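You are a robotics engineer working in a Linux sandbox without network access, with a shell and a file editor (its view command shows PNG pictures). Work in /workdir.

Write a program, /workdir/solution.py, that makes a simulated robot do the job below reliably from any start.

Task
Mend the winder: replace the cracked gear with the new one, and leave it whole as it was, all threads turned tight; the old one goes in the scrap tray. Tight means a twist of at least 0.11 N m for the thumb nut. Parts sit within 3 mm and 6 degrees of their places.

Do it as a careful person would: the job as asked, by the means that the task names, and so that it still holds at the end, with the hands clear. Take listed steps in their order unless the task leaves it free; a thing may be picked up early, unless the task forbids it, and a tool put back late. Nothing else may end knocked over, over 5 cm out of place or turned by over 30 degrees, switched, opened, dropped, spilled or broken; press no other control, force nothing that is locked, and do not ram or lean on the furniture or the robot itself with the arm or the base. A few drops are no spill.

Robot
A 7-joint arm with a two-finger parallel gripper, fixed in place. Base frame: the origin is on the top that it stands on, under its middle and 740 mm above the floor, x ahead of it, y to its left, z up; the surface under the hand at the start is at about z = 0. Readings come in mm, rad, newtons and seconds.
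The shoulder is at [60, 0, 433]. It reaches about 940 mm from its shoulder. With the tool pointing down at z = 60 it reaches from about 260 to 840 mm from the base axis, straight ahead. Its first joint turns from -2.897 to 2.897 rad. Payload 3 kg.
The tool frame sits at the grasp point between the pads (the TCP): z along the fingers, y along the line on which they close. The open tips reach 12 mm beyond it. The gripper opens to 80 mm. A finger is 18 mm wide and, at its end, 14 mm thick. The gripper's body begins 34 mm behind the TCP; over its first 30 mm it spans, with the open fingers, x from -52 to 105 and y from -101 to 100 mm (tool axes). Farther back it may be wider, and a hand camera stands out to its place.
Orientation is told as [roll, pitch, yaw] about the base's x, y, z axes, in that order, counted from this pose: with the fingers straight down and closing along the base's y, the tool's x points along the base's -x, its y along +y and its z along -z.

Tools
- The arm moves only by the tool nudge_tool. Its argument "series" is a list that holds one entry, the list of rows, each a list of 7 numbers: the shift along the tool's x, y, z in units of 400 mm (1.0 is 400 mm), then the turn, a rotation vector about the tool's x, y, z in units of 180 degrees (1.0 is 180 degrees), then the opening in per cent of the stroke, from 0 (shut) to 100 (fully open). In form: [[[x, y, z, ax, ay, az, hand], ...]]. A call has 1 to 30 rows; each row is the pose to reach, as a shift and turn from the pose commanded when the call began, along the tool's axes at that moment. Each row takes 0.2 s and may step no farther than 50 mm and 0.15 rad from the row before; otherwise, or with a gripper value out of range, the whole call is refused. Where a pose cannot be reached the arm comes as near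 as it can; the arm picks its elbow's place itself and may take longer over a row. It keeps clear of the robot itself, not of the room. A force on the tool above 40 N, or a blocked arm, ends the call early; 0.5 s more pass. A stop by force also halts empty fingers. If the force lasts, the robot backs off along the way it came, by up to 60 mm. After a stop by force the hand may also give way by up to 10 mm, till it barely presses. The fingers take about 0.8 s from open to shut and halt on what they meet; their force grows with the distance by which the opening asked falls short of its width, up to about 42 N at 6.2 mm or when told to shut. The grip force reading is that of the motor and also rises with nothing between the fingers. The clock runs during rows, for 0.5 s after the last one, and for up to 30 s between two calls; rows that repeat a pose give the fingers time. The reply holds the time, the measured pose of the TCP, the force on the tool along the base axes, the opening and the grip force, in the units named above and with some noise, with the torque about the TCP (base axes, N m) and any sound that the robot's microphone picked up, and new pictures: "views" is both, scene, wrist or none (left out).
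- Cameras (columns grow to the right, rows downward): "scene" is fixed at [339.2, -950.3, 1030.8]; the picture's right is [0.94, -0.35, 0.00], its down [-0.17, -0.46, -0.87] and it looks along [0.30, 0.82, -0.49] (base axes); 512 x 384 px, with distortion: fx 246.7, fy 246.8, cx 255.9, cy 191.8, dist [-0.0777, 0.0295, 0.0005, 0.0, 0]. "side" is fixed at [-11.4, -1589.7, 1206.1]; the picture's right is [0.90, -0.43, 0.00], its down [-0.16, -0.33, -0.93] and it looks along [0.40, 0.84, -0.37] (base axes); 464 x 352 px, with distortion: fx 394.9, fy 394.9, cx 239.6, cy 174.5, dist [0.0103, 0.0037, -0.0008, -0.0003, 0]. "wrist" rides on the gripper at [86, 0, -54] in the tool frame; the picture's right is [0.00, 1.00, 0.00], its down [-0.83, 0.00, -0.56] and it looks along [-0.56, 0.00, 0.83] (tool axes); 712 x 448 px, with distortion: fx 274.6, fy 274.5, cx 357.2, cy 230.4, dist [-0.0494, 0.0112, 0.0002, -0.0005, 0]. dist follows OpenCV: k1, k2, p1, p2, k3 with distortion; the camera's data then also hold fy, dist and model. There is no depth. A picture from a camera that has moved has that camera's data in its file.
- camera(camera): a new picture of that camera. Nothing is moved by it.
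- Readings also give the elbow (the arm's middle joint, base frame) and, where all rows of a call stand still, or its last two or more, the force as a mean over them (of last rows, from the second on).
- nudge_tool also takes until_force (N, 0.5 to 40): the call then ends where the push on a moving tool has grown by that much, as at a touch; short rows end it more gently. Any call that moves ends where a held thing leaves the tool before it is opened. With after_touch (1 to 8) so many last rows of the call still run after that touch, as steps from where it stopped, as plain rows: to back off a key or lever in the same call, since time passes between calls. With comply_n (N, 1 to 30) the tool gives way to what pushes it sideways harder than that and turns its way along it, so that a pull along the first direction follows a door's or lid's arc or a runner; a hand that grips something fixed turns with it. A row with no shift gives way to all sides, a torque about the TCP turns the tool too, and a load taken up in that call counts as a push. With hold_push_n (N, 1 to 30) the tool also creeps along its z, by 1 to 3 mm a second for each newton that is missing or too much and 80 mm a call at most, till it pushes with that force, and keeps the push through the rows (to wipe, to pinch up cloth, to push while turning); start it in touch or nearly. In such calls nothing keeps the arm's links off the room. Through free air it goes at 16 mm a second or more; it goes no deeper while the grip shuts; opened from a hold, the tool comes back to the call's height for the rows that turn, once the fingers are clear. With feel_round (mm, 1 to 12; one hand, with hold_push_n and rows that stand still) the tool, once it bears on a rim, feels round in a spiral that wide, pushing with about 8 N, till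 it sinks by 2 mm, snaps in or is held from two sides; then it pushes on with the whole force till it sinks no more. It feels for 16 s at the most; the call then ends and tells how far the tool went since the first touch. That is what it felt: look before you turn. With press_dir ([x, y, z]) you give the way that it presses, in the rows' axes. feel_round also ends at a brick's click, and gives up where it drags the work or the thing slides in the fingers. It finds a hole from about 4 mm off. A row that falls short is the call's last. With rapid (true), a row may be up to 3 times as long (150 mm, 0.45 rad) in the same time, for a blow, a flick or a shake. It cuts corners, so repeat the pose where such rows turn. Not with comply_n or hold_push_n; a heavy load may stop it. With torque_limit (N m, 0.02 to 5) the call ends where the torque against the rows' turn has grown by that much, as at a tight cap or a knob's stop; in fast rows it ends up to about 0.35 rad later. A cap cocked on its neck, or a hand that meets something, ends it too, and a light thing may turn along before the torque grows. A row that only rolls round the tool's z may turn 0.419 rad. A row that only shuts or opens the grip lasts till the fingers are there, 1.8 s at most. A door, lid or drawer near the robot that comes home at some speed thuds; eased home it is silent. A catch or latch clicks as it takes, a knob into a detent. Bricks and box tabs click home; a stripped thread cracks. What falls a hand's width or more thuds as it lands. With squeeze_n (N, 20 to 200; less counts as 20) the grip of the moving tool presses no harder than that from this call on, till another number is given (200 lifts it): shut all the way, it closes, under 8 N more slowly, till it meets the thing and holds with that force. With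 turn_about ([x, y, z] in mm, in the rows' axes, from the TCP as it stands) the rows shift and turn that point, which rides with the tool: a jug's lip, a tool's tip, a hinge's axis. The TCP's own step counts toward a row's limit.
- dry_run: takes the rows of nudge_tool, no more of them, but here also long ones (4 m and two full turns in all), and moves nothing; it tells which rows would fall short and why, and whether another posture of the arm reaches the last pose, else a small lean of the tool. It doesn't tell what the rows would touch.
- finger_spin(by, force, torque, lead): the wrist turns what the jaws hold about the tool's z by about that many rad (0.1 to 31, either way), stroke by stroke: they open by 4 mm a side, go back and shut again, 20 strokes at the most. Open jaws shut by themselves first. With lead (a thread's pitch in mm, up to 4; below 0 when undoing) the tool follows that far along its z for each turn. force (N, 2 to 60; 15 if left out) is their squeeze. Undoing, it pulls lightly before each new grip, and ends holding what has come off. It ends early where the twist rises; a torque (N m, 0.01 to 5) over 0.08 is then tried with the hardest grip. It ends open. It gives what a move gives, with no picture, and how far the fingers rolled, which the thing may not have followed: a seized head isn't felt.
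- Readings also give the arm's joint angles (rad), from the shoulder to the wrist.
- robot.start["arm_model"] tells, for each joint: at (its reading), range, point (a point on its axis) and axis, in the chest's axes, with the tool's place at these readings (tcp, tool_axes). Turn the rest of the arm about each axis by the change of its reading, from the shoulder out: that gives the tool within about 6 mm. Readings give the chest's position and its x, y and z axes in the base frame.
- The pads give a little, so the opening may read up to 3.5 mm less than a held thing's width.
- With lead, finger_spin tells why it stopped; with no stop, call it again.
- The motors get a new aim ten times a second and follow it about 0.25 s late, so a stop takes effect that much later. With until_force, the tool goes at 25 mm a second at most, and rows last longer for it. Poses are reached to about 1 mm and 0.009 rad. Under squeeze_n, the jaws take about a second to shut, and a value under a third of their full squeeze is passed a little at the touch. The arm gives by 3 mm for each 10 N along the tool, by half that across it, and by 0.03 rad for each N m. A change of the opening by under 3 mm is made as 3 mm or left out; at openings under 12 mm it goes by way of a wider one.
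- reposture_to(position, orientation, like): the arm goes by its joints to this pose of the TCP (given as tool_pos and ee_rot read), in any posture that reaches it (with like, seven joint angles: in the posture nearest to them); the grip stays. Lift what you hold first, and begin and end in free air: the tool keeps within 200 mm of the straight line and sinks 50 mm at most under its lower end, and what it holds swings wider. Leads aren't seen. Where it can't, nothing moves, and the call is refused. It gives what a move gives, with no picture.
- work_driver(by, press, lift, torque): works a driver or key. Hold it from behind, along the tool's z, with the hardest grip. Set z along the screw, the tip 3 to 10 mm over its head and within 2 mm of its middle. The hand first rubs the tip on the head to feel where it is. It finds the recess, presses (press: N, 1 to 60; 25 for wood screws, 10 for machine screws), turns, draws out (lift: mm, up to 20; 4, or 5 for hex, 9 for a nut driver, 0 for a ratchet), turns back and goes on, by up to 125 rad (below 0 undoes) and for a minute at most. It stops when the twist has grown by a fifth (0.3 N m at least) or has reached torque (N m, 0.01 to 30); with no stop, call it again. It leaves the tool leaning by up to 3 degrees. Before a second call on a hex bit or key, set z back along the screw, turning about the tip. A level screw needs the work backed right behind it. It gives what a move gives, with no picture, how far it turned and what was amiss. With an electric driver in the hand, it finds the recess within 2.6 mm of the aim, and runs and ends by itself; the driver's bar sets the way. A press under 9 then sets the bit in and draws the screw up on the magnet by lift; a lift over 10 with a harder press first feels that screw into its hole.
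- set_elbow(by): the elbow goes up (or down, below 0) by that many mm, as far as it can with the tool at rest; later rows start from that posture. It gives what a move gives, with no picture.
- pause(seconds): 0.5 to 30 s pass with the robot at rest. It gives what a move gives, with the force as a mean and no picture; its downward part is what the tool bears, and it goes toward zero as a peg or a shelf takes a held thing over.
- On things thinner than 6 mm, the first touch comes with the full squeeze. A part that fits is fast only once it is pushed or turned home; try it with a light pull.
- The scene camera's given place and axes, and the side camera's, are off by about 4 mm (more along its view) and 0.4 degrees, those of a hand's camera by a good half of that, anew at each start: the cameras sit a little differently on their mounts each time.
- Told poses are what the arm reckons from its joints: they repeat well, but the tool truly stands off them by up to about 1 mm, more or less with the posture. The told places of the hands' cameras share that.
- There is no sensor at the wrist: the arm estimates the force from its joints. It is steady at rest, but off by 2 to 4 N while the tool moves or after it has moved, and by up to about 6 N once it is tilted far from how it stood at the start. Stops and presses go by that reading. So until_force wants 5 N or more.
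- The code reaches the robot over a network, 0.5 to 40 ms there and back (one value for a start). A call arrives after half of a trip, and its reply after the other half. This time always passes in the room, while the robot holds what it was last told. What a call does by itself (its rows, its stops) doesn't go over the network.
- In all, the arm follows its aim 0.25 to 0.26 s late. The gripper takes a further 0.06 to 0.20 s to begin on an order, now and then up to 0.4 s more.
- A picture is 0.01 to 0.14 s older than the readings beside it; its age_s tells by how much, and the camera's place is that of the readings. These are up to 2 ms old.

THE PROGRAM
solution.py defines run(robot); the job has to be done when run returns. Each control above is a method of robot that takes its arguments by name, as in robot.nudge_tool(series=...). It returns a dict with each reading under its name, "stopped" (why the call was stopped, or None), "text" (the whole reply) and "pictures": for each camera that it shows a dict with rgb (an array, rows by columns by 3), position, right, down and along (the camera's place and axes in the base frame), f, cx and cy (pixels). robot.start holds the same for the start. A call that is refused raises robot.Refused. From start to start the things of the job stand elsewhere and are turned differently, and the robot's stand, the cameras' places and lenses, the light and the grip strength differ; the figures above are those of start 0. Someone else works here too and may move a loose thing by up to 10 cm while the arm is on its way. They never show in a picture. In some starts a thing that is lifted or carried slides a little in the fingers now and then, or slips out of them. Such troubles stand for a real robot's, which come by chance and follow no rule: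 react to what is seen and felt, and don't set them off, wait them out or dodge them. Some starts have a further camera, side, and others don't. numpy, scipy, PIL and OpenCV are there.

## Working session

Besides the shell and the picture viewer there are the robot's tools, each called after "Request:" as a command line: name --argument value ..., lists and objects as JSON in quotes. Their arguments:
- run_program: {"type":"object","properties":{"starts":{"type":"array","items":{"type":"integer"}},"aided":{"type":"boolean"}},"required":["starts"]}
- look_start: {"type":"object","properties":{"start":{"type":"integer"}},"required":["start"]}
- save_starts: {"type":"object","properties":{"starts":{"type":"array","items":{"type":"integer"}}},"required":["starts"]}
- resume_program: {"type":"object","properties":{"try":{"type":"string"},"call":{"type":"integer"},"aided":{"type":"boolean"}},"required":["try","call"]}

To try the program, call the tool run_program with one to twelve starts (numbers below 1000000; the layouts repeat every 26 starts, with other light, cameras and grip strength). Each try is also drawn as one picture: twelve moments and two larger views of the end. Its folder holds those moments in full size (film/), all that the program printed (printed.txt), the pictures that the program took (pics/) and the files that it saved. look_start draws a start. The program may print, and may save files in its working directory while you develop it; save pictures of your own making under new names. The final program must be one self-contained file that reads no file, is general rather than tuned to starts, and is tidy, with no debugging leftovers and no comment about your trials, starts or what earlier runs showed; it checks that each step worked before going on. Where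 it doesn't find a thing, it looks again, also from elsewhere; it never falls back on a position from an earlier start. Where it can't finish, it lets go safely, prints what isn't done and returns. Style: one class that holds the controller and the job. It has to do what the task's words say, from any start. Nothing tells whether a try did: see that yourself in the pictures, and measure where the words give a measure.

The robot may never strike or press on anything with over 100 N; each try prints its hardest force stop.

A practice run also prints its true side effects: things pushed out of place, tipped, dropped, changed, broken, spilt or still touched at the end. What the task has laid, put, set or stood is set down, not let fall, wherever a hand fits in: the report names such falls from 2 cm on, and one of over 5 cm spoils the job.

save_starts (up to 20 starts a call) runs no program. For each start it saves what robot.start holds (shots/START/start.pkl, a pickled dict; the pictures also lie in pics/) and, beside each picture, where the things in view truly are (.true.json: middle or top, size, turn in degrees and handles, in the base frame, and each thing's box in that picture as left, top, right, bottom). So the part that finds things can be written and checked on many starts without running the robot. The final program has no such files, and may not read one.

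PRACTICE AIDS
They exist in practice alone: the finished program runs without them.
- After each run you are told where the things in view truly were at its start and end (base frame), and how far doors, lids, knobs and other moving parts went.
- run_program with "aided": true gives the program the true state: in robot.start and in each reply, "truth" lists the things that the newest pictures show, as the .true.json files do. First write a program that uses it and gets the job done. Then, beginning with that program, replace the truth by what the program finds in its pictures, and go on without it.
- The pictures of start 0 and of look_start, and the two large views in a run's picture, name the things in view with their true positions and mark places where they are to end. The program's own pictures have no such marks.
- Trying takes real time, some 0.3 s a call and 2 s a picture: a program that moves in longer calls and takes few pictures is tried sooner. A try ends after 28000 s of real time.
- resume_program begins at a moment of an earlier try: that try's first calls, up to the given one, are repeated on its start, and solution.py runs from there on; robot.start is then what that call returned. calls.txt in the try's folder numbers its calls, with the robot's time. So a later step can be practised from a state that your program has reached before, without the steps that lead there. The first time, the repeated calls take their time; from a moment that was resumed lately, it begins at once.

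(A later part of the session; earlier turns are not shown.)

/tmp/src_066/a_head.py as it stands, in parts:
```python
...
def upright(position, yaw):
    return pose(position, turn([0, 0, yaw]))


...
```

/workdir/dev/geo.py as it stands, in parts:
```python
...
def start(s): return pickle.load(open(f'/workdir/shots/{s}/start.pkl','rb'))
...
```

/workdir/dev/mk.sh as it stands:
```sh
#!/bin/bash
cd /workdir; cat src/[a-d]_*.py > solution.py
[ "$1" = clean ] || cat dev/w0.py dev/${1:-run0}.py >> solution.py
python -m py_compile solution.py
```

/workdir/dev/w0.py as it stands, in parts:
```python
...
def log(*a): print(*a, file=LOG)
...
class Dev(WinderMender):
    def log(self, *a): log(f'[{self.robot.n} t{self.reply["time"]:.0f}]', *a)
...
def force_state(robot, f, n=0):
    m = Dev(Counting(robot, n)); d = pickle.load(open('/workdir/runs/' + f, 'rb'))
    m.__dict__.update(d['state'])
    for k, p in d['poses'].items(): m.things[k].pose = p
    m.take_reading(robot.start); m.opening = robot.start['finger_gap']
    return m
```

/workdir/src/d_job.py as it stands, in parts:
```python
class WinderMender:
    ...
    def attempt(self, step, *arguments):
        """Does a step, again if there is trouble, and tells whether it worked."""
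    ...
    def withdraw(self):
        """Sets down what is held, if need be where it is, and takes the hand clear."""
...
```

Request:
run_program --starts '[520,521,522,523,524,525,526,527,528,529,530,531]'

```text
start 520: the program ran to its end; ended at 715 s after 431 calls; force stops 1, the hardest at 40 N; side effects: none; picture: runs/072_start520/film.png
truly, at the start (base frame, mm): new gear middle [681.0, 446.0, 22.0], turned -62.0 degrees; bobbin middle [491.0, 194.0, 77.0], turned 45.0 degrees; crank middle [563.0, 266.0, 78.0], turned 45.0 degrees; thumb nut middle [548.0, 251.0, 76.0], turned 45.0 degrees; cracked gear middle [548.0, 251.0, 43.0], turned 45.0 degrees; scrap tray top [269.0, -141.0, 4.0], turned 45.0 degrees; leaflet middle [312.0, 340.0, 133.0], turned 34.0 degrees
truly, at the end (base frame, mm): new gear middle [548.0, 251.0, 43.0], turned -47.0 degrees; bobbin middle [491.0, 194.0, 77.0], turned 51.0 degrees; crank middle [564.0, 266.0, 78.0], turned 42.0 degrees; thumb nut middle [548.0, 251.0, 76.0], turned 20.0 degrees; cracked gear middle [267.0, -141.0, 26.0], turned -1.0 degrees; scrap tray top [269.0, -141.0, 4.0], turned 45.0 degrees; leaflet middle [312.0, 340.0, 133.0], turned 34.0 degrees
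The nut holds a twist of 0.38 N m.
The winder is mended.

start 521: the program ran to its end; ended at 840 s after 511 calls; force stops 0; side effects: none; picture: runs/072_start521/film.png
truly, at the start (base frame, mm): new gear middle [828.0, -272.0, 22.0], turned 103.0 degrees; bobbin middle [534.0, -160.0, 77.0], turned 0.0 degrees; crank middle [637.0, -160.0, 78.0], turned 0.0 degrees; thumb nut middle [615.0, -160.0, 76.0], turned 0.0 degrees; cracked gear middle [615.0, -160.0, 43.0], turned 0.0 degrees; scrap tray top [140.0, -240.0, 4.0], turned 0.0 degrees; leaflet middle [409.0, 79.0, 133.0], turned -1.0 degrees
truly, at the end (base frame, mm): new gear middle [615.0, -160.0, 43.0], turned 89.0 degrees; bobbin middle [534.0, -160.0, 77.0], turned 0.0 degrees; crank middle [636.0, -159.0, 78.0], turned -1.0 degrees; thumb nut middle [615.0, -160.0, 76.0], turned 65.0 degrees; cracked gear middle [139.0, -239.0, 26.0], turned -45.0 degrees; scrap tray top [140.0, -240.0, 4.0], turned 0.0 degrees; leaflet middle [409.0, 79.0, 133.0], turned -1.0 degrees
Trouble: the new gear slipped out of the fingers.
Trouble: the new gear slipped out of the fingers.
Trouble: the crank does not sit right.
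The nut holds a twist of 0.50 N m.
The winder is mended.

start 522: the program ran to its end; ended at 692 s after 415 calls; force stops 0; side effects: none; picture: runs/072_start522/film.png
truly, at the start (base frame, mm): new gear middle [865.0, -208.0, 22.0], turned -8.0 degrees; bobbin middle [534.0, -260.0, 77.0], turned 0.0 degrees; crank middle [637.0, -260.0, 78.0], turned 0.0 degrees; thumb nut middle [615.0, -260.0, 76.0], turned 0.0 degrees; cracked gear middle [615.0, -260.0, 43.0], turned 0.0 degrees; scrap tray top [140.0, -340.0, 4.0], turned 0.0 degrees; scrap tray middle [140.0, -340.0, 11.0], turned 0.0 degrees; leaflet middle [396.0, 43.0, 133.0], turned -1.0 degrees
truly, at the end (base frame, mm): new gear middle [615.0, -260.0, 43.0], turned 91.0 degrees; bobbin middle [534.0, -260.0, 77.0], turned -6.0 degrees; crank middle [637.0, -259.0, 78.0], turned 1.0 degrees; thumb nut middle [615.0, -260.0, 76.0], turned 66.0 degrees; cracked gear middle [138.0, -341.0, 26.0], turned -44.0 degrees; scrap tray top [140.0, -340.0, 4.0], turned 0.0 degrees; leaflet middle [396.0, 43.0, 133.0], turned -1.0 degrees
The nut holds a twist of 0.38 N m.
The winder is mended.

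start 523: the program ran to its end; ended at 711 s after 424 calls; force stops 0; side effects: none; picture: runs/072_start523/film.png
truly, at the start (base frame, mm): new gear middle [686.0, 351.0, 22.0], turned -174.0 degrees; bobbin middle [420.0, 194.0, 77.0], turned 45.0 degrees; crank middle [493.0, 266.0, 78.0], turned 45.0 degrees; thumb nut middle [477.0, 251.0, 76.0], turned 45.0 degrees; cracked gear middle [477.0, 251.0, 43.0], turned 45.0 degrees; scrap tray top [198.0, -141.0, 4.0], turned 45.0 degrees
truly, at the end (base frame, mm): new gear middle [477.0, 251.0, 43.0], turned -136.0 degrees; bobbin middle [420.0, 194.0, 77.0], turned 48.0 degrees; crank middle [492.0, 266.0, 78.0], turned 44.0 degrees; thumb nut middle [477.0, 251.0, 76.0], turned 64.0 degrees; cracked gear middle [213.0, -142.0, 26.0], turned -23.0 degrees; scrap tray top [198.0, -141.0, 4.0], turned 45.0 degrees; leaflet middle [291.0, 399.0, 133.0], turned 41.0 degrees
The nut holds a twist of 0.45 N m.
The winder is mended.

start 524: the program ran to its end; ended at 673 s after 387 calls; force stops 0; side effects: none; picture: runs/072_start524/film.png
truly, at the start (base frame, mm): new gear middle [654.0, 581.0, 22.0], turned 20.0 degrees; bobbin middle [491.0, 264.0, 77.0], turned 45.0 degrees; crank middle [563.0, 337.0, 78.0], turned 45.0 degrees; thumb nut middle [548.0, 322.0, 76.0], turned 45.0 degrees; cracked gear middle [548.0, 322.0, 43.0], turned 45.0 degrees; scrap tray top [269.0, -71.0, 4.0], turned 45.0 degrees; scrap tray middle [269.0, -71.0, 11.0], turned 45.0 degrees
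truly, at the end (base frame, mm): new gear middle [548.0, 322.0, 43.0], turned 135.0 degrees; bobbin middle [491.0, 265.0, 77.0], turned 47.0 degrees; crank middle [563.0, 337.0, 78.0], turned 45.0 degrees; thumb nut middle [548.0, 322.0, 76.0], turned 110.0 degrees; cracked gear middle [268.0, -69.0, 26.0], turned 0.0 degrees; scrap tray top [269.0, -71.0, 4.0], turned 45.0 degrees; leaflet middle [264.0, 455.0, 133.0], turned 7.0 degrees
The nut holds a twist of 0.54 N m.
The winder is mended.

start 525: the program ran to its end; ended at 729 s after 433 calls; force stops 0; side effects: none; picture: runs/072_start525/film.png
truly, at the start (base frame, mm): new gear middle [856.0, -275.0, 22.0], turned 139.0 degrees; bobbin middle [534.0, -160.0, 77.0], turned 0.0 degrees; crank middle [637.0, -160.0, 78.0], turned 0.0 degrees; thumb nut middle [615.0, -160.0, 76.0], turned 0.0 degrees; cracked gear middle [615.0, -160.0, 43.0], turned 0.0 degrees; scrap tray top [140.0, -240.0, 4.0], turned 0.0 degrees; scrap tray middle [140.0, -240.0, 11.0], turned 0.0 degrees
truly, at the end (base frame, mm): new gear middle [615.0, -160.0, 43.0], turned 8.0 degrees; bobbin middle [534.0, -159.0, 77.0], turned 2.0 degrees; crank middle [636.0, -156.0, 78.0], turned 8.0 degrees; thumb nut middle [615.0, -160.0, 76.0], turned 65.0 degrees; cracked gear middle [139.0, -241.0, 26.0], turned -68.0 degrees; scrap tray top [140.0, -240.0, 4.0], turned 0.0 degrees; leaflet middle [420.0, 44.0, 133.0], turned 0.0 degrees
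Trouble: the crank does not sit right.
The nut holds a twist of 0.39 N m.
The winder is mended.

start 526: the program ran to its end; ended at 659 s after 391 calls; force stops 0; side effects: none; picture: runs/072_start526/film.png
truly, at the start (base frame, mm): new gear middle [809.0, -286.0, 22.0], turned -114.0 degrees; bobbin middle [484.0, -210.0, 77.0], turned 0.0 degrees; crank middle [587.0, -210.0, 78.0], turned 0.0 degrees; thumb nut middle [565.0, -210.0, 76.0], turned 0.0 degrees; cracked gear middle [565.0, -210.0, 43.0], turned 0.0 degrees; scrap tray top [90.0, -290.0, 4.0], turned 0.0 degrees; leaflet middle [423.0, 42.0, 133.0], turned -2.0 degrees
truly, at the end (base frame, mm): new gear middle [565.0, -210.0, 43.0], turned -90.0 degrees; bobbin middle [484.0, -210.0, 77.0], turned -1.0 degrees; crank middle [586.0, -210.0, 78.0], turned 0.0 degrees; thumb nut middle [565.0, -210.0, 76.0], turned 67.0 degrees; cracked gear middle [89.0, -292.0, 26.0], turned -67.0 degrees; scrap tray top [90.0, -290.0, 4.0], turned 0.0 degrees; leaflet middle [423.0, 42.0, 133.0], turned -2.0 degrees
The nut holds a twist of 0.46 N m.
The winder is mended.

start 527: the program ran to its end; ended at 648 s after 384 calls; force stops 0; side effects: none; picture: runs/072_start527/film.png
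truly, at the start (base frame, mm): new gear middle [828.0, -373.0, 22.0], turned 154.0 degrees; bobbin middle [534.0, -260.0, 77.0], turned 0.0 degrees; crank middle [637.0, -260.0, 78.0], turned 0.0 degrees; thumb nut middle [615.0, -260.0, 76.0], turned 0.0 degrees; cracked gear middle [615.0, -260.0, 43.0], turned 0.0 degrees; scrap tray top [140.0, -340.0, 4.0], turned 0.0 degrees; leaflet middle [424.0, -38.0, 133.0], turned -5.0 degrees; scrap tray middle [140.0, -340.0, 11.0], turned 0.0 degrees
truly, at the end (base frame, mm): new gear middle [615.0, -260.0, 43.0], turned -180.0 degrees; bobbin middle [534.0, -259.0, 77.0], turned 0.0 degrees; crank middle [637.0, -259.0, 78.0], turned 0.0 degrees; thumb nut middle [615.0, -260.0, 76.0], turned 66.0 degrees; cracked gear middle [139.0, -341.0, 26.0], turned -45.0 degrees; scrap tray top [140.0, -340.0, 4.0], turned 0.0 degrees; leaflet middle [424.0, -38.0, 133.0], turned -5.0 degrees
The nut holds a twist of 0.36 N m.
The winder is mended.

start 528: the program ran to its end; ended at 244 s after 157 calls; force stops 0; side effects: none; picture: runs/072_start528/film.png
truly, at the start (base frame, mm): new gear middle [170.0, -174.0, 22.0], turned 160.0 degrees; bobbin middle [358.0, 160.0, 77.0], turned -135.0 degrees; crank middle [285.0, 87.0, 78.0], turned -135.0 degrees; cracked gear middle [300.0, 103.0, 43.0], turned -135.0 degrees; scrap tray top [580.0, 495.0, 4.0], turned -135.0 degrees; scrap tray middle [580.0, 495.0, 11.0], turned -135.0 degrees; leaflet middle [651.0, 109.0, 133.0], turned -135.0 degrees
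truly, at the end (base frame, mm): new gear middle [170.0, -174.0, 22.0], turned 160.0 degrees; bobbin middle [358.0, 160.0, 77.0], turned -135.0 degrees; crank middle [285.0, 85.0, 77.0], turned -135.0 degrees; thumb nut middle [420.0, -140.0, 9.0], turned -157.0 degrees; cracked gear middle [301.0, 102.0, 43.0], turned -135.0 degrees; scrap tray top [580.0, 495.0, 4.0], turned -135.0 degrees; leaflet middle [651.0, 109.0, 133.0], turned -135.0 degrees
Trouble: the arm did not get through.
Trouble: the arm did not get through.
Trouble: the arm did not get through.
Trouble: the arm did not get through.
Trouble: the arm did not get through.
Trouble: the arm did not get through.
Trouble: the arm did not get through.
Trouble: the arm did not get through.
Not done: take the crank off, take the bobbin off, scrap the old gear, fit the new gear, fit the bobbin, fit the crank, screw the nut on, check the tray, check the winder.

start 529: the program ran to its end; ended at 733 s after 454 calls; force stops 0; side effects: none; picture: runs/072_start529/film.png
truly, at the start (base frame, mm): new gear middle [745.0, 391.0, 22.0], turned 45.0 degrees; bobbin middle [420.0, 123.0, 77.0], turned 45.0 degrees; crank middle [493.0, 196.0, 78.0], turned 45.0 degrees; thumb nut middle [477.0, 180.0, 76.0], turned 45.0 degrees; cracked gear middle [477.0, 180.0, 43.0], turned 45.0 degrees; scrap tray top [198.0, -212.0, 4.0], turned 45.0 degrees; leaflet middle [258.0, 334.0, 133.0], turned 60.0 degrees
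truly, at the end (base frame, mm): new gear middle [477.0, 180.0, 43.0], turned 42.0 degrees; bobbin middle [420.0, 123.0, 77.0], turned 52.0 degrees; crank middle [493.0, 195.0, 78.0], turned 42.0 degrees; thumb nut middle [477.0, 180.0, 76.0], turned 111.0 degrees; cracked gear middle [198.0, -213.0, 26.0], turned -45.0 degrees; scrap tray top [198.0, -212.0, 4.0], turned 45.0 degrees; leaflet middle [258.0, 334.0, 133.0], turned 60.0 degrees
Trouble: the crank does not sit right.
Trouble: the crank does not sit right.
Trouble: the crank does not sit right.
Trouble: the crank does not sit right.
The nut holds a twist of 0.45 N m.
The winder is mended.

start 530: the program ran to its end; ended at 809 s after 479 calls; force stops 0; side effects: none; picture: runs/072_start530/film.png
truly, at the start (base frame, mm): new gear middle [776.0, -344.0, 22.0], turned -44.0 degrees; bobbin middle [434.0, -260.0, 77.0], turned 0.0 degrees; crank middle [537.0, -260.0, 78.0], turned 0.0 degrees; thumb nut middle [515.0, -260.0, 76.0], turned 0.0 degrees; cracked gear middle [515.0, -260.0, 43.0], turned 0.0 degrees; scrap tray top [40.0, -340.0, 4.0], turned 0.0 degrees; leaflet middle [501.0, -9.0, 133.0], turned 1.0 degrees
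truly, at the end (base frame, mm): new gear middle [515.0, -260.0, 43.0], turned -89.0 degrees; bobbin middle [434.0, -260.0, 77.0], turned -5.0 degrees; crank middle [536.0, -259.0, 78.0], turned 0.0 degrees; thumb nut middle [515.0, -260.0, 76.0], turned -24.0 degrees; cracked gear middle [39.0, -338.0, 26.0], turned -67.0 degrees; scrap tray top [40.0, -340.0, 4.0], turned 0.0 degrees; leaflet middle [501.0, -9.0, 133.0], turned 1.0 degrees
Trouble: the crank slipped out of the fingers.
Trouble: the nut lies differently.
The nut holds a twist of 0.26 N m.
The winder is mended.

start 531: the program ran to its end; ended at 695 s after 394 calls; force stops 0; side effects: none; picture: runs/072_start531/film.png
truly, at the start (base frame, mm): new gear middle [236.0, -133.0, 22.0], turned -56.0 degrees; bobbin middle [358.0, 160.0, 77.0], turned -135.0 degrees; crank middle [285.0, 87.0, 78.0], turned -135.0 degrees; cracked gear middle [301.0, 103.0, 43.0], turned -135.0 degrees; scrap tray top [580.0, 495.0, 4.0], turned -135.0 degrees; leaflet middle [659.0, 73.0, 133.0], turned -123.0 degrees
truly, at the end (base frame, mm): new gear middle [300.0, 102.0, 43.0], turned -45.0 degrees; bobbin middle [357.0, 160.0, 77.0], turned -135.0 degrees; crank middle [285.0, 87.0, 78.0], turned -135.0 degrees; thumb nut middle [301.0, 103.0, 76.0], turned -68.0 degrees; cracked gear middle [578.0, 494.0, 26.0], turned -112.0 degrees; scrap tray top [580.0, 495.0, 4.0], turned -135.0 degrees; leaflet middle [659.0, 73.0, 133.0], turned -123.0 degrees
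The nut holds a twist of 0.41 N m.
Trouble: the arm did not get through.
The winder is mended.
```

View /workdir/runs/072_start528/film.png

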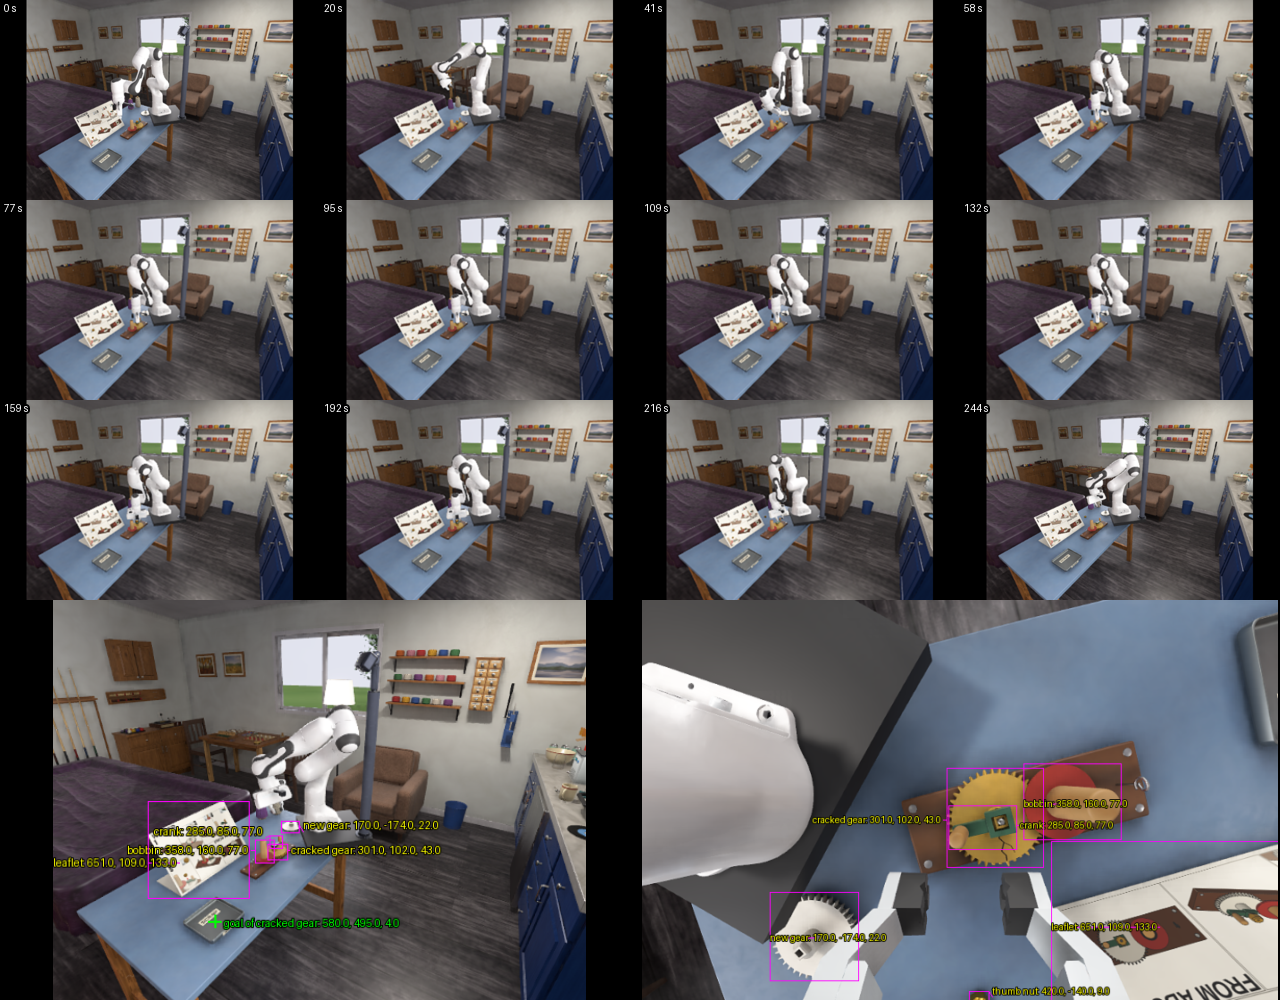

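```bash
cd /workdir; ls runs/072_start528; tail -n 45 runs/072_start528/calls.txt | cut -c1-260; cat dev/w0.py | head -80; cat dev/run0.py; cat dev/x1.py
```

```text
calls.txt
film
film.png
pics
printed.txt
solution.py
113 192.8 s nudge_tool
114 193.1 s dry_run
115 197.8 s nudge_tool
116 198.5 s nudge_tool
117 199.2 s nudge_tool
118 201.2 s nudge_tool
119 203.7 s nudge_tool
120 204.8 s nudge_tool
121 206.1 s nudge_tool
122 206.8 s nudge_tool
123 207.5 s dry_run
124 207.5 s dry_run
125 207.5 s dry_run
126 207.5 s dry_run
127 208.4 s nudge_tool
128 211.0 s nudge_tool
129 211.7 s nudge_tool
130 212.4 s nudge_tool
131 216.1 s nudge_tool
132 216.8 s nudge_tool
133 218.3 s nudge_tool
134 219.0 s nudge_tool
135 220.4 s nudge_tool
136 222.7 s nudge_tool
137 222.9 s dry_run
138 223.7 s nudge_tool
139 224.4 s nudge_tool
140 225.3 s nudge_tool
141 226.0 s nudge_tool
142 226.8 s nudge_tool
143 227.6 s nudge_tool
144 228.4 s nudge_tool
145 229.1 s nudge_tool
146 230.0 s nudge_tool
147 230.7 s nudge_tool
148 231.6 s nudge_tool
149 232.3 s nudge_tool
150 233.2 s nudge_tool
151 233.9 s nudge_tool
152 234.7 s nudge_tool
153 234.9 s dry_run
154 235.8 s nudge_tool
155 238.8 s nudge_tool
156 239.9 s nudge_tool
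157 243.5 s nudge_tool


# ---- development wrapper
import pickle, time, os, glob, traceback, sys
np.set_printoptions(precision=2, suppress=True, linewidth=200)
LOG = open('log.txt', 'w', buffering=1)
def log(*a): print(*a, file=LOG)
def show(p): return 'None' if p is None else f'({p[0,3]:.1f},{p[1,3]:.1f},{p[2,3]:.1f} y{np.degrees(yaw_of(p)):.1f} t{np.degrees(tilt_of(p)):.1f})'
LIMIT = [900]; VERBOSE = [0]
class Counting:
    def __init__(s, robot, n): s.r = robot; s.n = n; s.start = robot.start if robot.start['time'] == 0 else dict(robot.start, pictures=dict(wrist=dict(rgb=np.ascontiguousarray(cv2.imread(sorted(glob.glob('/workdir/runs/*_' + os.getcwd().split('_')[-1] + '/pics/000_wrist.png'))[0])[..., ::-1])))); s.Refused = robot.Refused
    def __getattr__(s, name):
        def call(**kw):
            s.n += 1
            if s.n > LIMIT[0]: raise SystemExit('too many calls')
            r = getattr(s.r, name)(**kw)
            if VERBOSE[0] and name != 'dry_run':
                log(f'   <{s.n}> t{r["time"]:.1f} n{len(kw.get("series", [[]])[0])}', r['tool_pos'], 'yaw %.1f' % np.degrees(r['ee_rot'][2]), 'gap', r['finger_gap'], 'F', r['force'], 'T', r['ft_torque'][2], 'grip', r['grip_force'], str(r.get('stopped') or '')[:60])
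            elif name != 'dry_run' and (r.get('stopped') or any(w in r['text'] for w in ('short', 'sound', 'heard', 'thud', 'click', 'crack'))):
                log(f'   [{s.n}] {name}', {k: v for k, v in kw.items() if k != 'series'}, 'STOP' if r.get('stopped') else '', ' | '.join(x for x in r['text'].split('\n') if not x.startswith(('chest', 'elbow', 'joint', 'stops so', 'time', 'grip_f', 'ee_rot', 'pict', 'ft_t', 'finger_gap')))[:330])
            return r
        return call
class Dev(WinderMender):
    def log(self, *a): log(f'[{self.robot.n} t{self.reply["time"]:.0f}]', *a)
    def truth(self, name):
        name = {'nut': 'thumb nut', 'tray': 'scrap tray', 'winder': 'cracked gear'}.get(name, name)
        for t in self.reply.get('truth') or []:
            if t['name'] == name: return f"true {t.get('centre', t.get('top'))} y{t['yaw']} t{t.get('tilt')}"
        return ''
    def look(self):
        view = super().look()
        pickle.dump(dict(pic=self.reply['pictures']['wrist'], tool=self.tool, gap=self.reply['finger_gap'], mount=self.mount, truth=self.reply.get('truth'),
                         poses={n: t.pose for n, t in self.things.items()}, held=self.held), open(f'v{self.robot.n:03d}.pkl', 'wb'))
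        view.number = self.robot.n
        return view
    def measure(self, name, views, spread=None, guess=None):
        r = super().measure(name, views, spread, guess)
        g = self.things[name].pose if guess is None else guess
        self.best = max(self.best, r.match) if getattr(self, 'quiet', 0) else 0
        if not getattr(self, 'quiet', 0): self.log(f'  measure {name} v{views[0].number} {r.match:.2f}', show(r.pose), 'moved', r.pose[:3, 3] - g[:3, 3], self.truth(name))
        return r
    def seek(self, name, view, *a, **k):
        self.quiet = 1; r = super().seek(name, view, *a, **k); self.quiet = 0
        self.log(f'  seek {name} v{view.number} {r.match:.2f}', show(r.pose), self.truth(name))
        return r
    def travel(self, target):
        try: super().travel(target)
        finally: self.log('  travel', to_polar(target), 'q', np.array(self.reply['joint angles']))
    def plan_grasp(self, name, *a):
        g = super().plan_grasp(name, *a); self.log('  grasp', name, to_polar(g), 'hold', show(np.linalg.inv(self.things[name].pose) @ g @ pose(axes=DOWN))); return g
    def examine(self, name, middle, radius):
        self.quiet = 1; t = time.process_time(); ok = super().examine(name, middle, radius); self.quiet = 0
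        self.log(f'  examine {name} v{self.robot.n} {ok} best {self.best:.2f}', middle, radius, show(self.things[name].pose), self.truth(name), 'cpu %.1f' % (time.process_time() - t)); self.best = 0
        return ok
    best = 0
    def find_leaflet(self, views):
        t = time.process_time(); super().find_leaflet(views); self.log('  leaflet', show(self.things['leaflet'].pose), self.truth('leaflet'), 'cpu %.1f' % (time.process_time() - t))
    def attempt(self, step, *a):
        def logged(*a):
            try: step(*a)
            except (Trouble, self.robot.Refused) as e:
                self.log('TROUBLE', e); raise
        t = time.process_time()
        ok = super().attempt(logged, *a)
        names = [s[1:] for s in self.steps()]
        if ok and (step, *a) in names:
            self.save(names.index((step, *a))); log('   cpu', round(time.process_time() - t, 1), 'mount', self.mount[:3, 3])
        return ok
    first = 0
    def pull_tight(self):
        VERBOSE[0] = 1; r = super().pull_tight(); VERBOSE[0] = 0
        return r
    def let_go(self):
        self.log('  let go', self.held, show(self.things[self.held].pose), self.reply['force'], self.reply['ft_torque'], self.reply['joint angles'])
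        super().let_go()
    def save(self, k):
        pickle.dump(dict(step=k, n=self.robot.n, time=self.reply['time'], state={a: v for a, v in self.__dict__.items() if a not in ('robot', 'reply', 'things')},
                         poses={n: t.pose for n, t in self.things.items()}), open(f'state{k}.pkl', 'wb'))
        self.log(f'=== step {k} done')
def revive(robot):
def run(robot):
    m, first = revive(robot)
    steps = m.steps()[first:]
    while steps and m.attempt(*steps[0][1:]): steps.pop(0)
    m.withdraw()
    print('LEFT', [s[0] for s in steps]); m.log('LEFT', [s[0] for s in steps])
def run(robot):
    m = force_state(robot, '069_start486/state5.pkl', 241)
    m.things['new gear'].pose = upright([905.1, -267.1, 0], 0.012)
    steps = m.steps()[6:7]
    while steps and m.attempt(*steps[0][1:]): steps.pop(0)
    m.withdraw()
    print('LEFT', [s[0] for s in steps]); m.log('LEFT', [s[0] for s in steps])
```

```bash
cd /workdir; sed -n 80,140p dev/w0.py; bash dev/mk.sh; python - <<'E'
import re
print(open('/workdir/runs/072_start528/calls.txt').read()[:200])
E
sed -n 85,113p runs/072_start528/calls.txt | tr '\n' ';'
```

```text
def revive(robot):
    m = Dev(Counting(robot, 0)); k = 0
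    if robot.start['time'] > 0:
        start = os.getcwd().split('_')[-1]
        for f in sorted(glob.glob(f'/workdir/runs/*_{start}/state*.pkl'), reverse=True):
            d = pickle.load(open(f, 'rb'))
            if abs(d['time'] - robot.start['time']) < 1.5 and np.linalg.norm(d['state']['tool'][:3, 3] - robot.start['tool_pos']) < 3:
                m.__dict__.update(d['state']); k = d['step'] + 1; m.robot.n = d['n']
                for n, p in d['poses'].items(): m.things[n].pose = p
                print('revived', f); break
        else: raise SystemExit('no state')
    return m, k
def force_state(robot, f, n=0):
    m = Dev(Counting(robot, n)); d = pickle.load(open('/workdir/runs/' + f, 'rb'))
    m.__dict__.update(d['state'])
    for k, p in d['poses'].items(): m.things[k].pose = p
    m.take_reading(robot.start); m.opening = robot.start['finger_gap']
    return m
1 1.2 s nudge_tool
2 2.5 s nudge_tool
3 4.2 s nudge_tool
4 5.0 s nudge_tool
5 5.7 s nudge_tool
6 8.0 s nudge_tool
7 8.7 s nudge_tool
8 9.4 s nudge_tool
9 12.6 s nudge_tool
10 13.3 s nudge_tool
11 14.0
85 151.4 s nudge_tool;86 152.3 s nudge_tool;87 153.0 s nudge_tool;88 156.3 s nudge_tool;89 157.7 s nudge_tool;90 158.6 s nudge_tool;91 159.3 s nudge_tool;92 163.0 s nudge_tool;93 164.3 s nudge_tool;94 165.2 s nudge_tool;95 166.0 s nudge_tool;96 169.3 s nudge_tool;97 170.6 s nudge_tool;98 171.5 s nudge_tool;99 172.2 s nudge_tool;100 174.9 s nudge_tool;101 176.3 s nudge_tool;102 177.2 s nudge_tool;103 177.9 s nudge_tool;104 181.7 s nudge_tool;105 183.0 s nudge_tool;106 183.9 s nudge_tool;107 184.6 s nudge_tool;108 187.8 s nudge_tool;109 189.1 s nudge_tool;110 190.0 s nudge_tool;111 190.9 s nudge_tool;112 191.6 s nudge_tool;113 192.8 s nudge_tool;
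```

Request:
run_program --starts '[528]'

```text
start 528: the program ran to its end; ended at 696 s after 420 calls; force stops 0; side effects: none; picture: runs/073_start528/film.png
truly, at the start (base frame, mm): new gear middle [170.0, -174.0, 22.0], turned 160.0 degrees; bobbin middle [358.0, 160.0, 77.0], turned -135.0 degrees; crank middle [285.0, 87.0, 78.0], turned -135.0 degrees; cracked gear middle [300.0, 103.0, 43.0], turned -135.0 degrees; scrap tray top [580.0, 495.0, 4.0], turned -135.0 degrees; scrap tray middle [580.0, 495.0, 11.0], turned -135.0 degrees; leaflet middle [651.0, 109.0, 133.0], turned -135.0 degrees
truly, at the end (base frame, mm): new gear middle [300.0, 103.0, 43.0], turned -134.0 degrees; bobbin middle [358.0, 160.0, 77.0], turned -136.0 degrees; crank middle [286.0, 87.0, 78.0], turned -134.0 degrees; thumb nut middle [300.0, 103.0, 76.0], turned -68.0 degrees; cracked gear middle [579.0, 494.0, 26.0], turned -112.0 degrees; scrap tray top [580.0, 495.0, 4.0], turned -135.0 degrees; leaflet middle [651.0, 109.0, 133.0], turned -135.0 degrees
The nut holds a twist of 0.38 N m.
Trouble: the arm did not get through.
LEFT []
```

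```bash
cd /workdir; grep -n -v "measure" runs/073_start528/log.txt | cut -c1-250 | sed -n 1,75p; ls runs/072_start528/pics | tr '\n' ' '; sed -n 55,85p runs/072_start528/calls.txt | tr '\n' ';'
```

```text
1:[4 t5]   travel [660.     0.68 380.     0.     0.17   0.  ] q [ 0.64  0.49  0.04  1.48 -0.02  1.34  0.02]
2:[5 t6]   seek winder v5 0.00 None 
3:[5 t6]   seek new gear v5 0.22 (735.6,249.9,0.2 y-1.0 t0.0) 
4:[5 t6]   seek tray v5 0.92 (577.0,494.5,-0.4 y-134.8 t0.3) 
5:[7 t8]   travel [680.     0.76 380.     0.     0.15   0.  ] q [ 0.7   0.55  0.08  1.39 -0.04  1.35  0.02]
6:[8 t9]   seek tray v8 0.87 (577.8,493.5,-0.2 y-135.0 t0.2) 
7:[10 t13]   travel [350.     0.45 380.     0.     0.5    0.  ] q [ 0.49 -0.22 -0.03  2.41 -0.01  1.46  0.01]
8:[11 t14]   seek winder v11 0.90 (297.5,102.6,2.5 y-135.0 t0.1) 
9:[13 t16]   travel [300.     0.41 380.     0.     0.55   0.  ] q [ 0.5  -0.34 -0.09  2.52 -0.02  1.5   0.03]
10:[14 t16]   seek winder v14 0.90 (298.3,103.4,2.6 y-135.1 t0.1) 
11:[14 t16]   seek new gear v11 0.77 (165.4,-176.2,0.2 y-2.2 t0.0) 
12:[14 t16]   seek new gear v14 0.77 (165.8,-176.6,-0.4 y7.1 t0.1) 
13:[18 t24]   travel [300.    -1.03 380.     0.     0.55   0.  ] q [-0.85 -0.34 -0.17  2.53 -0.04  1.5   0.04]
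14:[19 t24]   seek new gear v19 0.89 (169.4,-170.6,0.8 y-1.8 t0.0) 
15:[22 t32]   travel [680.     0.25 380.     0.     0.15   0.  ] q [-0.05  0.58  0.41  1.39 -0.21  1.37  0.12]
16:[23 t33]   leaflet (650.0,107.6,0.0 y-134.8 t0.2)  cpu 2.9
17:[23 t33] === step 0 done
18:   cpu 6.9 mount [0. 0. 0.]
19:[25 t40]   travel [292.58   0.45 180.    -0.15   0.43   0.33] q [-0.04  0.07  0.52  2.76 -0.24  0.77 -0.08]
20:[28 t44]   travel [305.99   0.45 180.    -0.     0.    -0.47] q [-0.01 -0.04  0.5   3.    0.11  0.17  0.39]
21:[31 t47]   travel [326.94   0.45 180.     0.03  -0.09   0.33] q [ 0.02  0.02  0.52  2.98  0.38  0.04 -0.62]
22:[34 t51]   travel [305.99   0.45 180.    -0.     0.     1.13] q [ 0.01 -0.04  0.47  3.01  0.09  0.17 -1.19]
23:[35 t51] === step 1 done
24:   cpu 0.7 mount [-0.85  1.57  3.27]
25:[38 t57]   travel [261.95   0.4  115.    -0.     0.    -0.41] q [ 0.55  0.29 -0.26  3.04 -0.39 -0.2   0.69]
29:[118 t194]   travel [385.66  -0.37  49.12  -0.    -0.01   0.37] q [-0.39  0.61 -0.07  2.6  -0.48 -0.09  0.02]
31:   [121] nudge_tool {'until_force': 6} STOP tool_pos: [418.4, -140.5, 18.0] | force: [-0.1, -0.4, -0.6] | stopped in row 9: the force on the tool changed by as much as was asked; the commanded pose now lies on the row's line, as far along as the t
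32:[121 t199]   let go nut (419.5,-140.0,0.7 y-157.5 t0.3) [-0.1, -0.4, -0.6] [-0.06, -0.01, 0.2] [-0.398, 0.726, -0.08, 2.543, -0.483, -0.147, 0.003]
34:[124 t202] === step 2 done
35:   cpu 1.1 mount [-0.85  1.57  3.27]
36:[128 t202]   grasp crank [218.63   0.32  85.77   0.57   0.05  -1.35] hold (45.3,0.0,31.7 y75.0 t31.5)
37:[131 t207]   travel [223.42   0.19 132.21   0.56   0.13  -1.22] q [-1.39  0.4   1.11  3.03  0.28  0.3   0.51]
41:[143 t228]   travel [516.85   0.73  64.66  -0.11   0.53   0.2 ] q [ 0.49  0.87  0.28  1.79 -0.35  1.08  0.07]
43:   [146] nudge_tool {'until_force': 6} STOP tool_pos: [443.4, 346.6, 34.0] | force: [-0.7, 0.4, -0.4] | stopped in row 7: the force on the tool changed by as much as was asked; the commanded pose now lies on the row's line, as far along as the too
44:[146 t232]   let go crank (401.3,363.6,1.7 y-22.4 t0.3) [-0.7, 0.4, -0.4] [-0.15, -0.11, 0.05] [0.506, 0.946, 0.267, 1.742, -0.367, 1.068, 0.063]
46:[149 t236] === step 3 done
47:   cpu 1.5 mount [-0.85  1.57  3.27]
48:[150 t236]   grasp bobbin [338.49   0.49 116.    -0.     0.     0.29] hold (0.0,0.0,95.0 y-180.0 t0.0)
49:[153 t240]   travel [338.49   0.49 178.    -0.     0.     0.29] q [ 0.08  0.04  0.39  2.9  -0.08  0.21 -0.24]
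54:[163 t257]   travel [541.23   0.57 127.12  -0.    -0.     0.19] q [ 0.26  0.57  0.27  2.2  -0.39  0.4   0.09]
56:   [166] nudge_tool {'until_force': 6} STOP tool_pos: [516.2, 291.2, 95.2] | force: [-0.2, 1.1, -0.2] | stopped in row 11: the force on the tool changed by as much as was asked; the commanded pose now lies on the row's line, as far along as the to
57:[166 t263]   let go bobbin (515.9,291.7,-0.1 y-134.9 t0.3) [-0.2, 1.1, -0.2] [-0.02, -0.03, 0.08] [0.284, 0.653, 0.234, 2.171, -0.412, 0.361, 0.101]
59:[169 t266] === step 4 done
60:   cpu 1.3 mount [-0.85  1.57  3.27]
61:[170 t266]   grasp cracked gear [261.95   0.4   47.    -0.     0.     0.12] hold (0.0,0.0,26.0 y165.0 t0.0)
62:[173 t271]   travel [261.96   0.4  110.05  -0.     0.     0.12] q [ 0.6   0.32 -0.32  3.02 -0.47 -0.21  0.24]
66:[185 t295]   travel [715.56   0.76  61.8    0.01  -0.     0.15] q [ 0.58  1.1   0.22  1.36 -0.29  0.71  0.  ]
69:   [189] nudge_tool {'until_force': 6} STOP tool_pos: [580.3, 494.8, 30.7] | force: [-2.3, 1.9, 0.3] | stopped in row 11: the force on the tool changed by as much as was asked; the commanded pose now lies on the row's line, as far along as the too
70:[189 t301]   let go cracked gear (580.2,494.9,4.9 y-112.4 t0.1) [-2.3, 1.9, 0.3] [-0.08, -0.29, -0.05] [0.595, 1.178, 0.211, 1.29, -0.295, 0.7, -0.005]
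72:[192 t305] === step 5 done
73:   cpu 2.0 mount [-0.85  1.57  3.27]
74:[193 t305]   grasp new gear [202.64  -1.    30.06  -0.1    0.54   0.18] hold (0.0,0.0,29.3 y-45.0 t31.5)
75:[198 t314]   travel [235.15  -0.98  83.8   -0.09   0.54   0.16] q [-0.6   0.42 -0.26  2.77  0.15  0.52 -0.2 ]
79:[210 t332]   travel [261.94   0.4  113.1    0.04   0.54  -0.08] q [ 0.15  0.31  0.2   2.74 -0.07  0.65  0.11]
81:   [214] nudge_tool {'until_force': 7} STOP tool_pos: [300.9, 102.1, 51.6] | force: [-0.7, -0.6, 0.5] | stopped in row 20: the force on the tool changed by as much as was asked; the commanded pose now lies on the row's line, as far along as the to
83:[215 t344]   let go new gear (301.1,102.6,21.4 y43.9 t0.1) [-0.6, -0.6, 0.6] [0.03, -0.15, 0.15] [0.192, 0.545, 0.136, 2.66, -0.145, 0.49, 0.155]
85:[218 t348] === step 6 done
86:   cpu 1.9 mount [-0.85  1.57  3.27]
87:[219 t348]   grasp bobbin [541.19   0.57  95.14  -0.     0.     0.22] hold (0.0,-0.0,95.0 y-180.0 t0.0)
88:[222 t352]   travel [541.23   0.57 157.16  -0.     0.     0.22] q [ 0.29  0.48  0.26  2.23 -0.27  0.45 -0.03]
92:[231 t366]   travel [338.74   0.49 172.68  -0.01  -0.     0.29] q [ 0.15  0.07  0.3   2.9  -0.14  0.17 -0.19]
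94:   [235] nudge_tool {'until_force': 7} STOP tool_pos: [358.4, 160.7, 115.6] | force: [-0.7, 0.5, -0.8] | stopped in row 16: the force on the tool changed by as much as was asked; the commanded pose now lies on the row's line, as far along as the t
96:[236 t376]   let go bobbin (358.1,160.3,20.9 y-135.0 t0.1) [-0.7, 0.6, -1.1] [-0.01, -0.24, 0.17] [0.426, 0.319, -0.04, 2.827, -0.461, -0.009, 0.065]
98:[239 t380] === step 7 done
99:   cpu 0.6 mount [-0.85  1.57  3.27]
100:[240 t380]   grasp crank [516.95   0.74  32.08  -0.1    0.54   0.18] hold (45.3,0.0,31.7 y75.0 t31.5)
101:[243 t384]   travel [545.14   0.75  78.69  -0.1    0.54   0.17] q [ 0.53  0.9   0.27  1.67 -0.33  1.18  0.06]
105:[253 t400]   travel [220.49   0.32 113.32   0.54   0.11  -1.36] q [-0.22  0.25  0.36  2.93  1.17  0.47  0.  ]
108:   [256] nudge_tool {'until_force': 7} STOP tool_pos: [268.8, 69.4, 87.2] | force: [-0.9, 3.0, -1.0] | stopped in row 15: the force on the tool changed by as much as was asked; the commanded pose now lies on the row's line, as far along as the to
110:[257 t406]   let go crank (301.0,102.6,56.2 y-135.2 t0.2) [-0.9, 3.6, 0.3] [-0.21, -0.01, 0.16] [-0.255, 0.394, 0.387, 2.871, 1.229, 0.384, -0.084]
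112:[260 t410] === step 8 done
113:   cpu 0.9 mount [-0.85  1.57  3.27]
114:[261 t410]   grasp nut [386.1   -0.37  17.68  -0.     0.     0.38] hold (0.0,0.0,18.0 y157.5 t0.0)
115:[264 t414]   travel [386.1   -0.37  62.73  -0.     0.     0.38] q [-0.26  0.57  0.04  2.59  0.7  -0.03 -0.94]
119:[274 t428]   travel [262.29   0.4  101.84   0.    -0.01   1.17] q [ 0.16  0.38  0.37  3.    0.53 -0.26 -1.59]
000_scene.json 000_scene.png 000_side.json 000_side.png 000_wrist.json 000_wrist.png 005_wrist.json 005_wrist.png 009_wrist.json 009_wrist.png 013_wrist.json 013_wrist.png 016_wrist.json 016_wrist.png 022_wrist.json 022_wrist.png 027_wrist.json 027_wrist.png 031_wrist.json 031_wrist.png 034_wrist.json 034_wrist.png 038_wrist.json 038_wrist.png 042_wrist.json 042_wrist.png 047_wrist.json 047_wrist.png 049_wrist.json 049_wrist.png 136_wrist.json 136_wrist.png 142_wrist.json 142_wrist.png 148_wrist.json 148_wrist.png 156_wrist.json 156_wrist.png 159_wrist.json 159_wrist.png 161_wrist.json 161_wrist.png 166_wrist.json 166_wrist.png 168_wrist.json 168_wrist.png 170_wrist.json 170_wrist.png 173_wrist.json 173_wrist.png 175_wrist.json 175_wrist.png 177_wrist.json 177_wrist.png 179_wrist.json 179_wrist.png 55 92.3 s nudge_tool;56 95.0 s nudge_tool;57 96.3 s nudge_tool;58 99.0 s nudge_tool;59 100.3 s nudge_tool;60 103.5 s nudge_tool;61 104.8 s nudge_tool;62 108.9 s nudge_tool;63 110.3 s nudge_tool;64 113.2 s nudge_tool;65 114.7 s nudge_tool;66 117.8 s nudge_tool;67 119.3 s nudge_tool;68 122.6 s nudge_tool;69 123.9 s nudge_tool;70 127.4 s nudge_tool;71 128.9 s nudge_tool;72 132.1 s nudge_tool;73 133.4 s nudge_tool;74 134.3 s nudge_tool;75 135.0 s nudge_tool;76 138.1 s nudge_tool;77 139.4 s nudge_tool;78 140.4 s nudge_tool;79 141.1 s nudge_tool;80 143.8 s nudge_tool;81 145.1 s nudge_tool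;82 146.0 s nudge_tool;83 146.7 s nudge_tool;84 150.1 s nudge_tool;85 151.4 s nudge_tool;
```

```bash
cd /workdir; cat > dev/x1.py <<'E'
def run(robot):
    m = force_state(robot, '073_start528/state2.pkl', 122)
    m.things['nut'].pose = upright([420, -140, 0], np.radians(-157))
    print(robot.start['joint angles'])
    steps = m.steps()[3:4]
    while steps and m.attempt(*steps[0][1:]): steps.pop(0)
    m.withdraw()
    print('LEFT', [s[0] for s in steps]); m.log('LEFT', [s[0] for s in steps])
E
bash dev/mk.sh x1
```

```text
(no output)
```

Request:
resume_program --try "072_start528" --call 122

```text
start 528: the program ran to its end; ended at 244 s after 36 calls; force stops 0; side effects: none; picture: runs/074_start528/film.png
truly, at the start (base frame, mm): new gear middle [170.0, -174.0, 22.0], turned 160.0 degrees; bobbin middle [358.0, 160.0, 77.0], turned -135.0 degrees; crank middle [285.0, 87.0, 78.0], turned -135.0 degrees; cracked gear middle [300.0, 103.0, 43.0], turned -135.0 degrees; scrap tray top [580.0, 495.0, 4.0], turned -135.0 degrees; scrap tray middle [580.0, 495.0, 11.0], turned -135.0 degrees; leaflet middle [651.0, 109.0, 133.0], turned -135.0 degrees
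truly, at the end (base frame, mm): new gear middle [170.0, -174.0, 22.0], turned 160.0 degrees; bobbin middle [358.0, 160.0, 77.0], turned -135.0 degrees; crank middle [284.0, 86.0, 77.0], turned -136.0 degrees; thumb nut middle [420.0, -140.0, 9.0], turned -157.0 degrees; cracked gear middle [300.0, 103.0, 43.0], turned -135.0 degrees; scrap tray top [580.0, 495.0, 4.0], turned -135.0 degrees; leaflet middle [651.0, 109.0, 133.0], turned -135.0 degrees
[-0.494, 0.572, -0.033, 2.59, -0.735, -0.038, 0.204]
Trouble: the arm did not get through.
Trouble: the arm did not get through.
Trouble: the arm did not get through.
Trouble: the arm did not get through.
Trouble: the arm did not get through.
Trouble: the arm did not get through.
Trouble: the arm did not get through.
Trouble: the arm did not get through.
LEFT ['take the crank off']
```

```bash
cd /workdir; cut -c1-420 runs/074_start528/log.txt
```

```text
[126 t207]   grasp crank [218.63   0.32  85.77   0.57   0.05  -1.35] hold (45.3,0.0,31.7 y75.0 t31.5)
[129 t212]   travel [223.42   0.19 132.21   0.56   0.13  -1.22] q [-1.52  0.52  1.04  3.03 -0.28  0.3   0.87]
[130 t212]   measure crank v130 0.86 (301.3,103.4,56.6 y-134.9 t4.1) moved [ 0.51  0.41 -0.75] 
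[132 t217]   measure crank v132 0.94 (300.8,103.0,57.0 y-135.2 t3.8) moved [-0.52 -0.31  0.47] 
[135 t220]   measure crank v135 0.91 (301.9,103.3,57.1 y-135.2 t4.0) moved [1.17 0.26 0.03] 
   [139] nudge_tool {}  tool_pos: [267.1, 72.2, 116.0] | force: [1.0, 3.6, -2.9] | out of reach, approached as far as the arm can: row 1 (row 1: the arm would meet the robot's body; short by 13.0 mm and 0.017 rad)
[139 t224]   travel [515.69   0.73  64.01  -0.11   0.53   0.19] q [-1.23  0.55  0.86  3.03 -0.39  0.19  1.08]
[139 t224] TROUBLE the arm did not get through
[140 t225]   measure crank v140 0.95 (300.1,103.4,83.8 y-135.2 t0.5) moved [-0.67 -0.34 -0.23] 
   [141] nudge_tool {}  tool_pos: [267.2, 72.3, 116.0] | force: [1.0, 3.4, -3.2] | out of reach, approached as far as the arm can: row 1 (row 1: the arm would meet the robot's body; short by 14.0 mm and 0.017 rad)
[141 t226]   travel [450.     0.34 150.    -0.     0.     0.  ] q [-1.23  0.55  0.86  3.03 -0.38  0.19  1.08]
[142 t227]   measure crank v142 0.95 (300.0,103.4,83.8 y-135.2 t0.5) moved [-0.03 -0.02 -0.02] 
   [143] nudge_tool {}  tool_pos: [267.2, 72.3, 116.0] | force: [1.2, 3.5, -3.0] | out of reach, approached as far as the arm can: row 1 (row 1: the arm would meet the robot's body; short by 14.0 mm and 0.017 rad)
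[143 t228]   travel [450.     0.34 150.    -0.     0.     0.  ] q [-1.23  0.55  0.86  3.03 -0.38  0.19  1.08]
[144 t228]   measure crank v144 0.96 (300.0,103.3,83.8 y-135.2 t0.6) moved [-0.01 -0.03  0.  ] 
   [145] nudge_tool {}  tool_pos: [267.2, 72.3, 116.0] | force: [1.0, 3.5, -3.1] | out of reach, approached as far as the arm can: row 1 (row 1: the arm would meet the robot's body; short by 14.0 mm and 0.017 rad)
[145 t229]   travel [450.     0.34 150.    -0.     0.     0.  ] q [-1.23  0.55  0.86  3.03 -0.38  0.19  1.08]
[146 t230]   measure crank v146 0.96 (300.0,103.3,83.8 y-135.3 t0.6) moved [-0.01 -0.01  0.01] 
   [147] nudge_tool {}  tool_pos: [267.2, 72.3, 116.0] | force: [1.0, 3.5, -3.3] | out of reach, approached as far as the arm can: row 1 (row 1: the arm would meet the robot's body; short by 14.0 mm and 0.017 rad)
[147 t231]   travel [450.     0.34 150.    -0.     0.     0.  ] q [-1.23  0.55  0.86  3.03 -0.38  0.19  1.08]
[148 t231]   measure crank v148 0.95 (300.0,103.3,83.7 y-135.3 t0.6) moved [ 0.01 -0.02 -0.03] 
   [149] nudge_tool {}  tool_pos: [267.2, 72.3, 116.0] | force: [1.0, 3.6, -3.1] | out of reach, approached as far as the arm can: row 1 (row 1: the arm would meet the robot's body; short by 14.0 mm and 0.017 rad)
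[149 t232]   travel [450.     0.34 150.    -0.     0.     0.  ] q [-1.23  0.55  0.86  3.03 -0.38  0.19  1.08]
[150 t233]   measure crank v150 0.95 (300.0,103.3,83.7 y-135.3 t0.6) moved [-0.   -0.02 -0.03] 
   [151] nudge_tool {}  tool_pos: [267.2, 72.3, 116.0] | force: [1.0, 3.5, -3.2] | out of reach, approached as far as the arm can: row 1 (row 1: the arm would meet the robot's body; short by 14.0 mm and 0.017 rad)
[151 t234]   travel [450.     0.34 150.    -0.     0.     0.  ] q [-1.23  0.55  0.86  3.03 -0.38  0.19  1.08]
[152 t235]   measure crank v152 0.95 (300.0,103.3,83.7 y-135.3 t0.6) moved [ 0.   -0.01  0.  ] 
   [153] nudge_tool {}  tool_pos: [267.2, 72.3, 116.0] | force: [1.1, 3.5, -3.1] | out of reach, approached as far as the arm can: row 1 (row 1: the arm would meet the robot's body; short by 14.0 mm and 0.017 rad)
[153 t235]   travel [450.     0.34 150.    -0.     0.     0.  ] q [-1.23  0.55  0.86  3.03 -0.38  0.19  1.08]
   [155] nudge_tool {}  tool_pos: [267.2, 72.3, 116.0] | force: [1.2, 3.5, -3.3] | out of reach, approached as far as the arm can: row 1 (row 1: the arm would meet the robot's body; short by 14.0 mm and 0.035 rad)
[155 t236]   travel [515.85   0.73  63.86  -0.1    0.54   0.19] q [-1.23  0.55  0.86  3.03 -0.38  0.19  1.08]
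   [156] nudge_tool {'until_force': 6} STOP tool_pos: [267.4, 72.0, 88.0] | force: [-1.4, -0.1, 0.3] | stopped in row 11: the force on the tool changed by as much as was asked; the commanded pose now lies on the row's line, as far along as the tool got
[158 t244] LEFT ['take the crank off']
```

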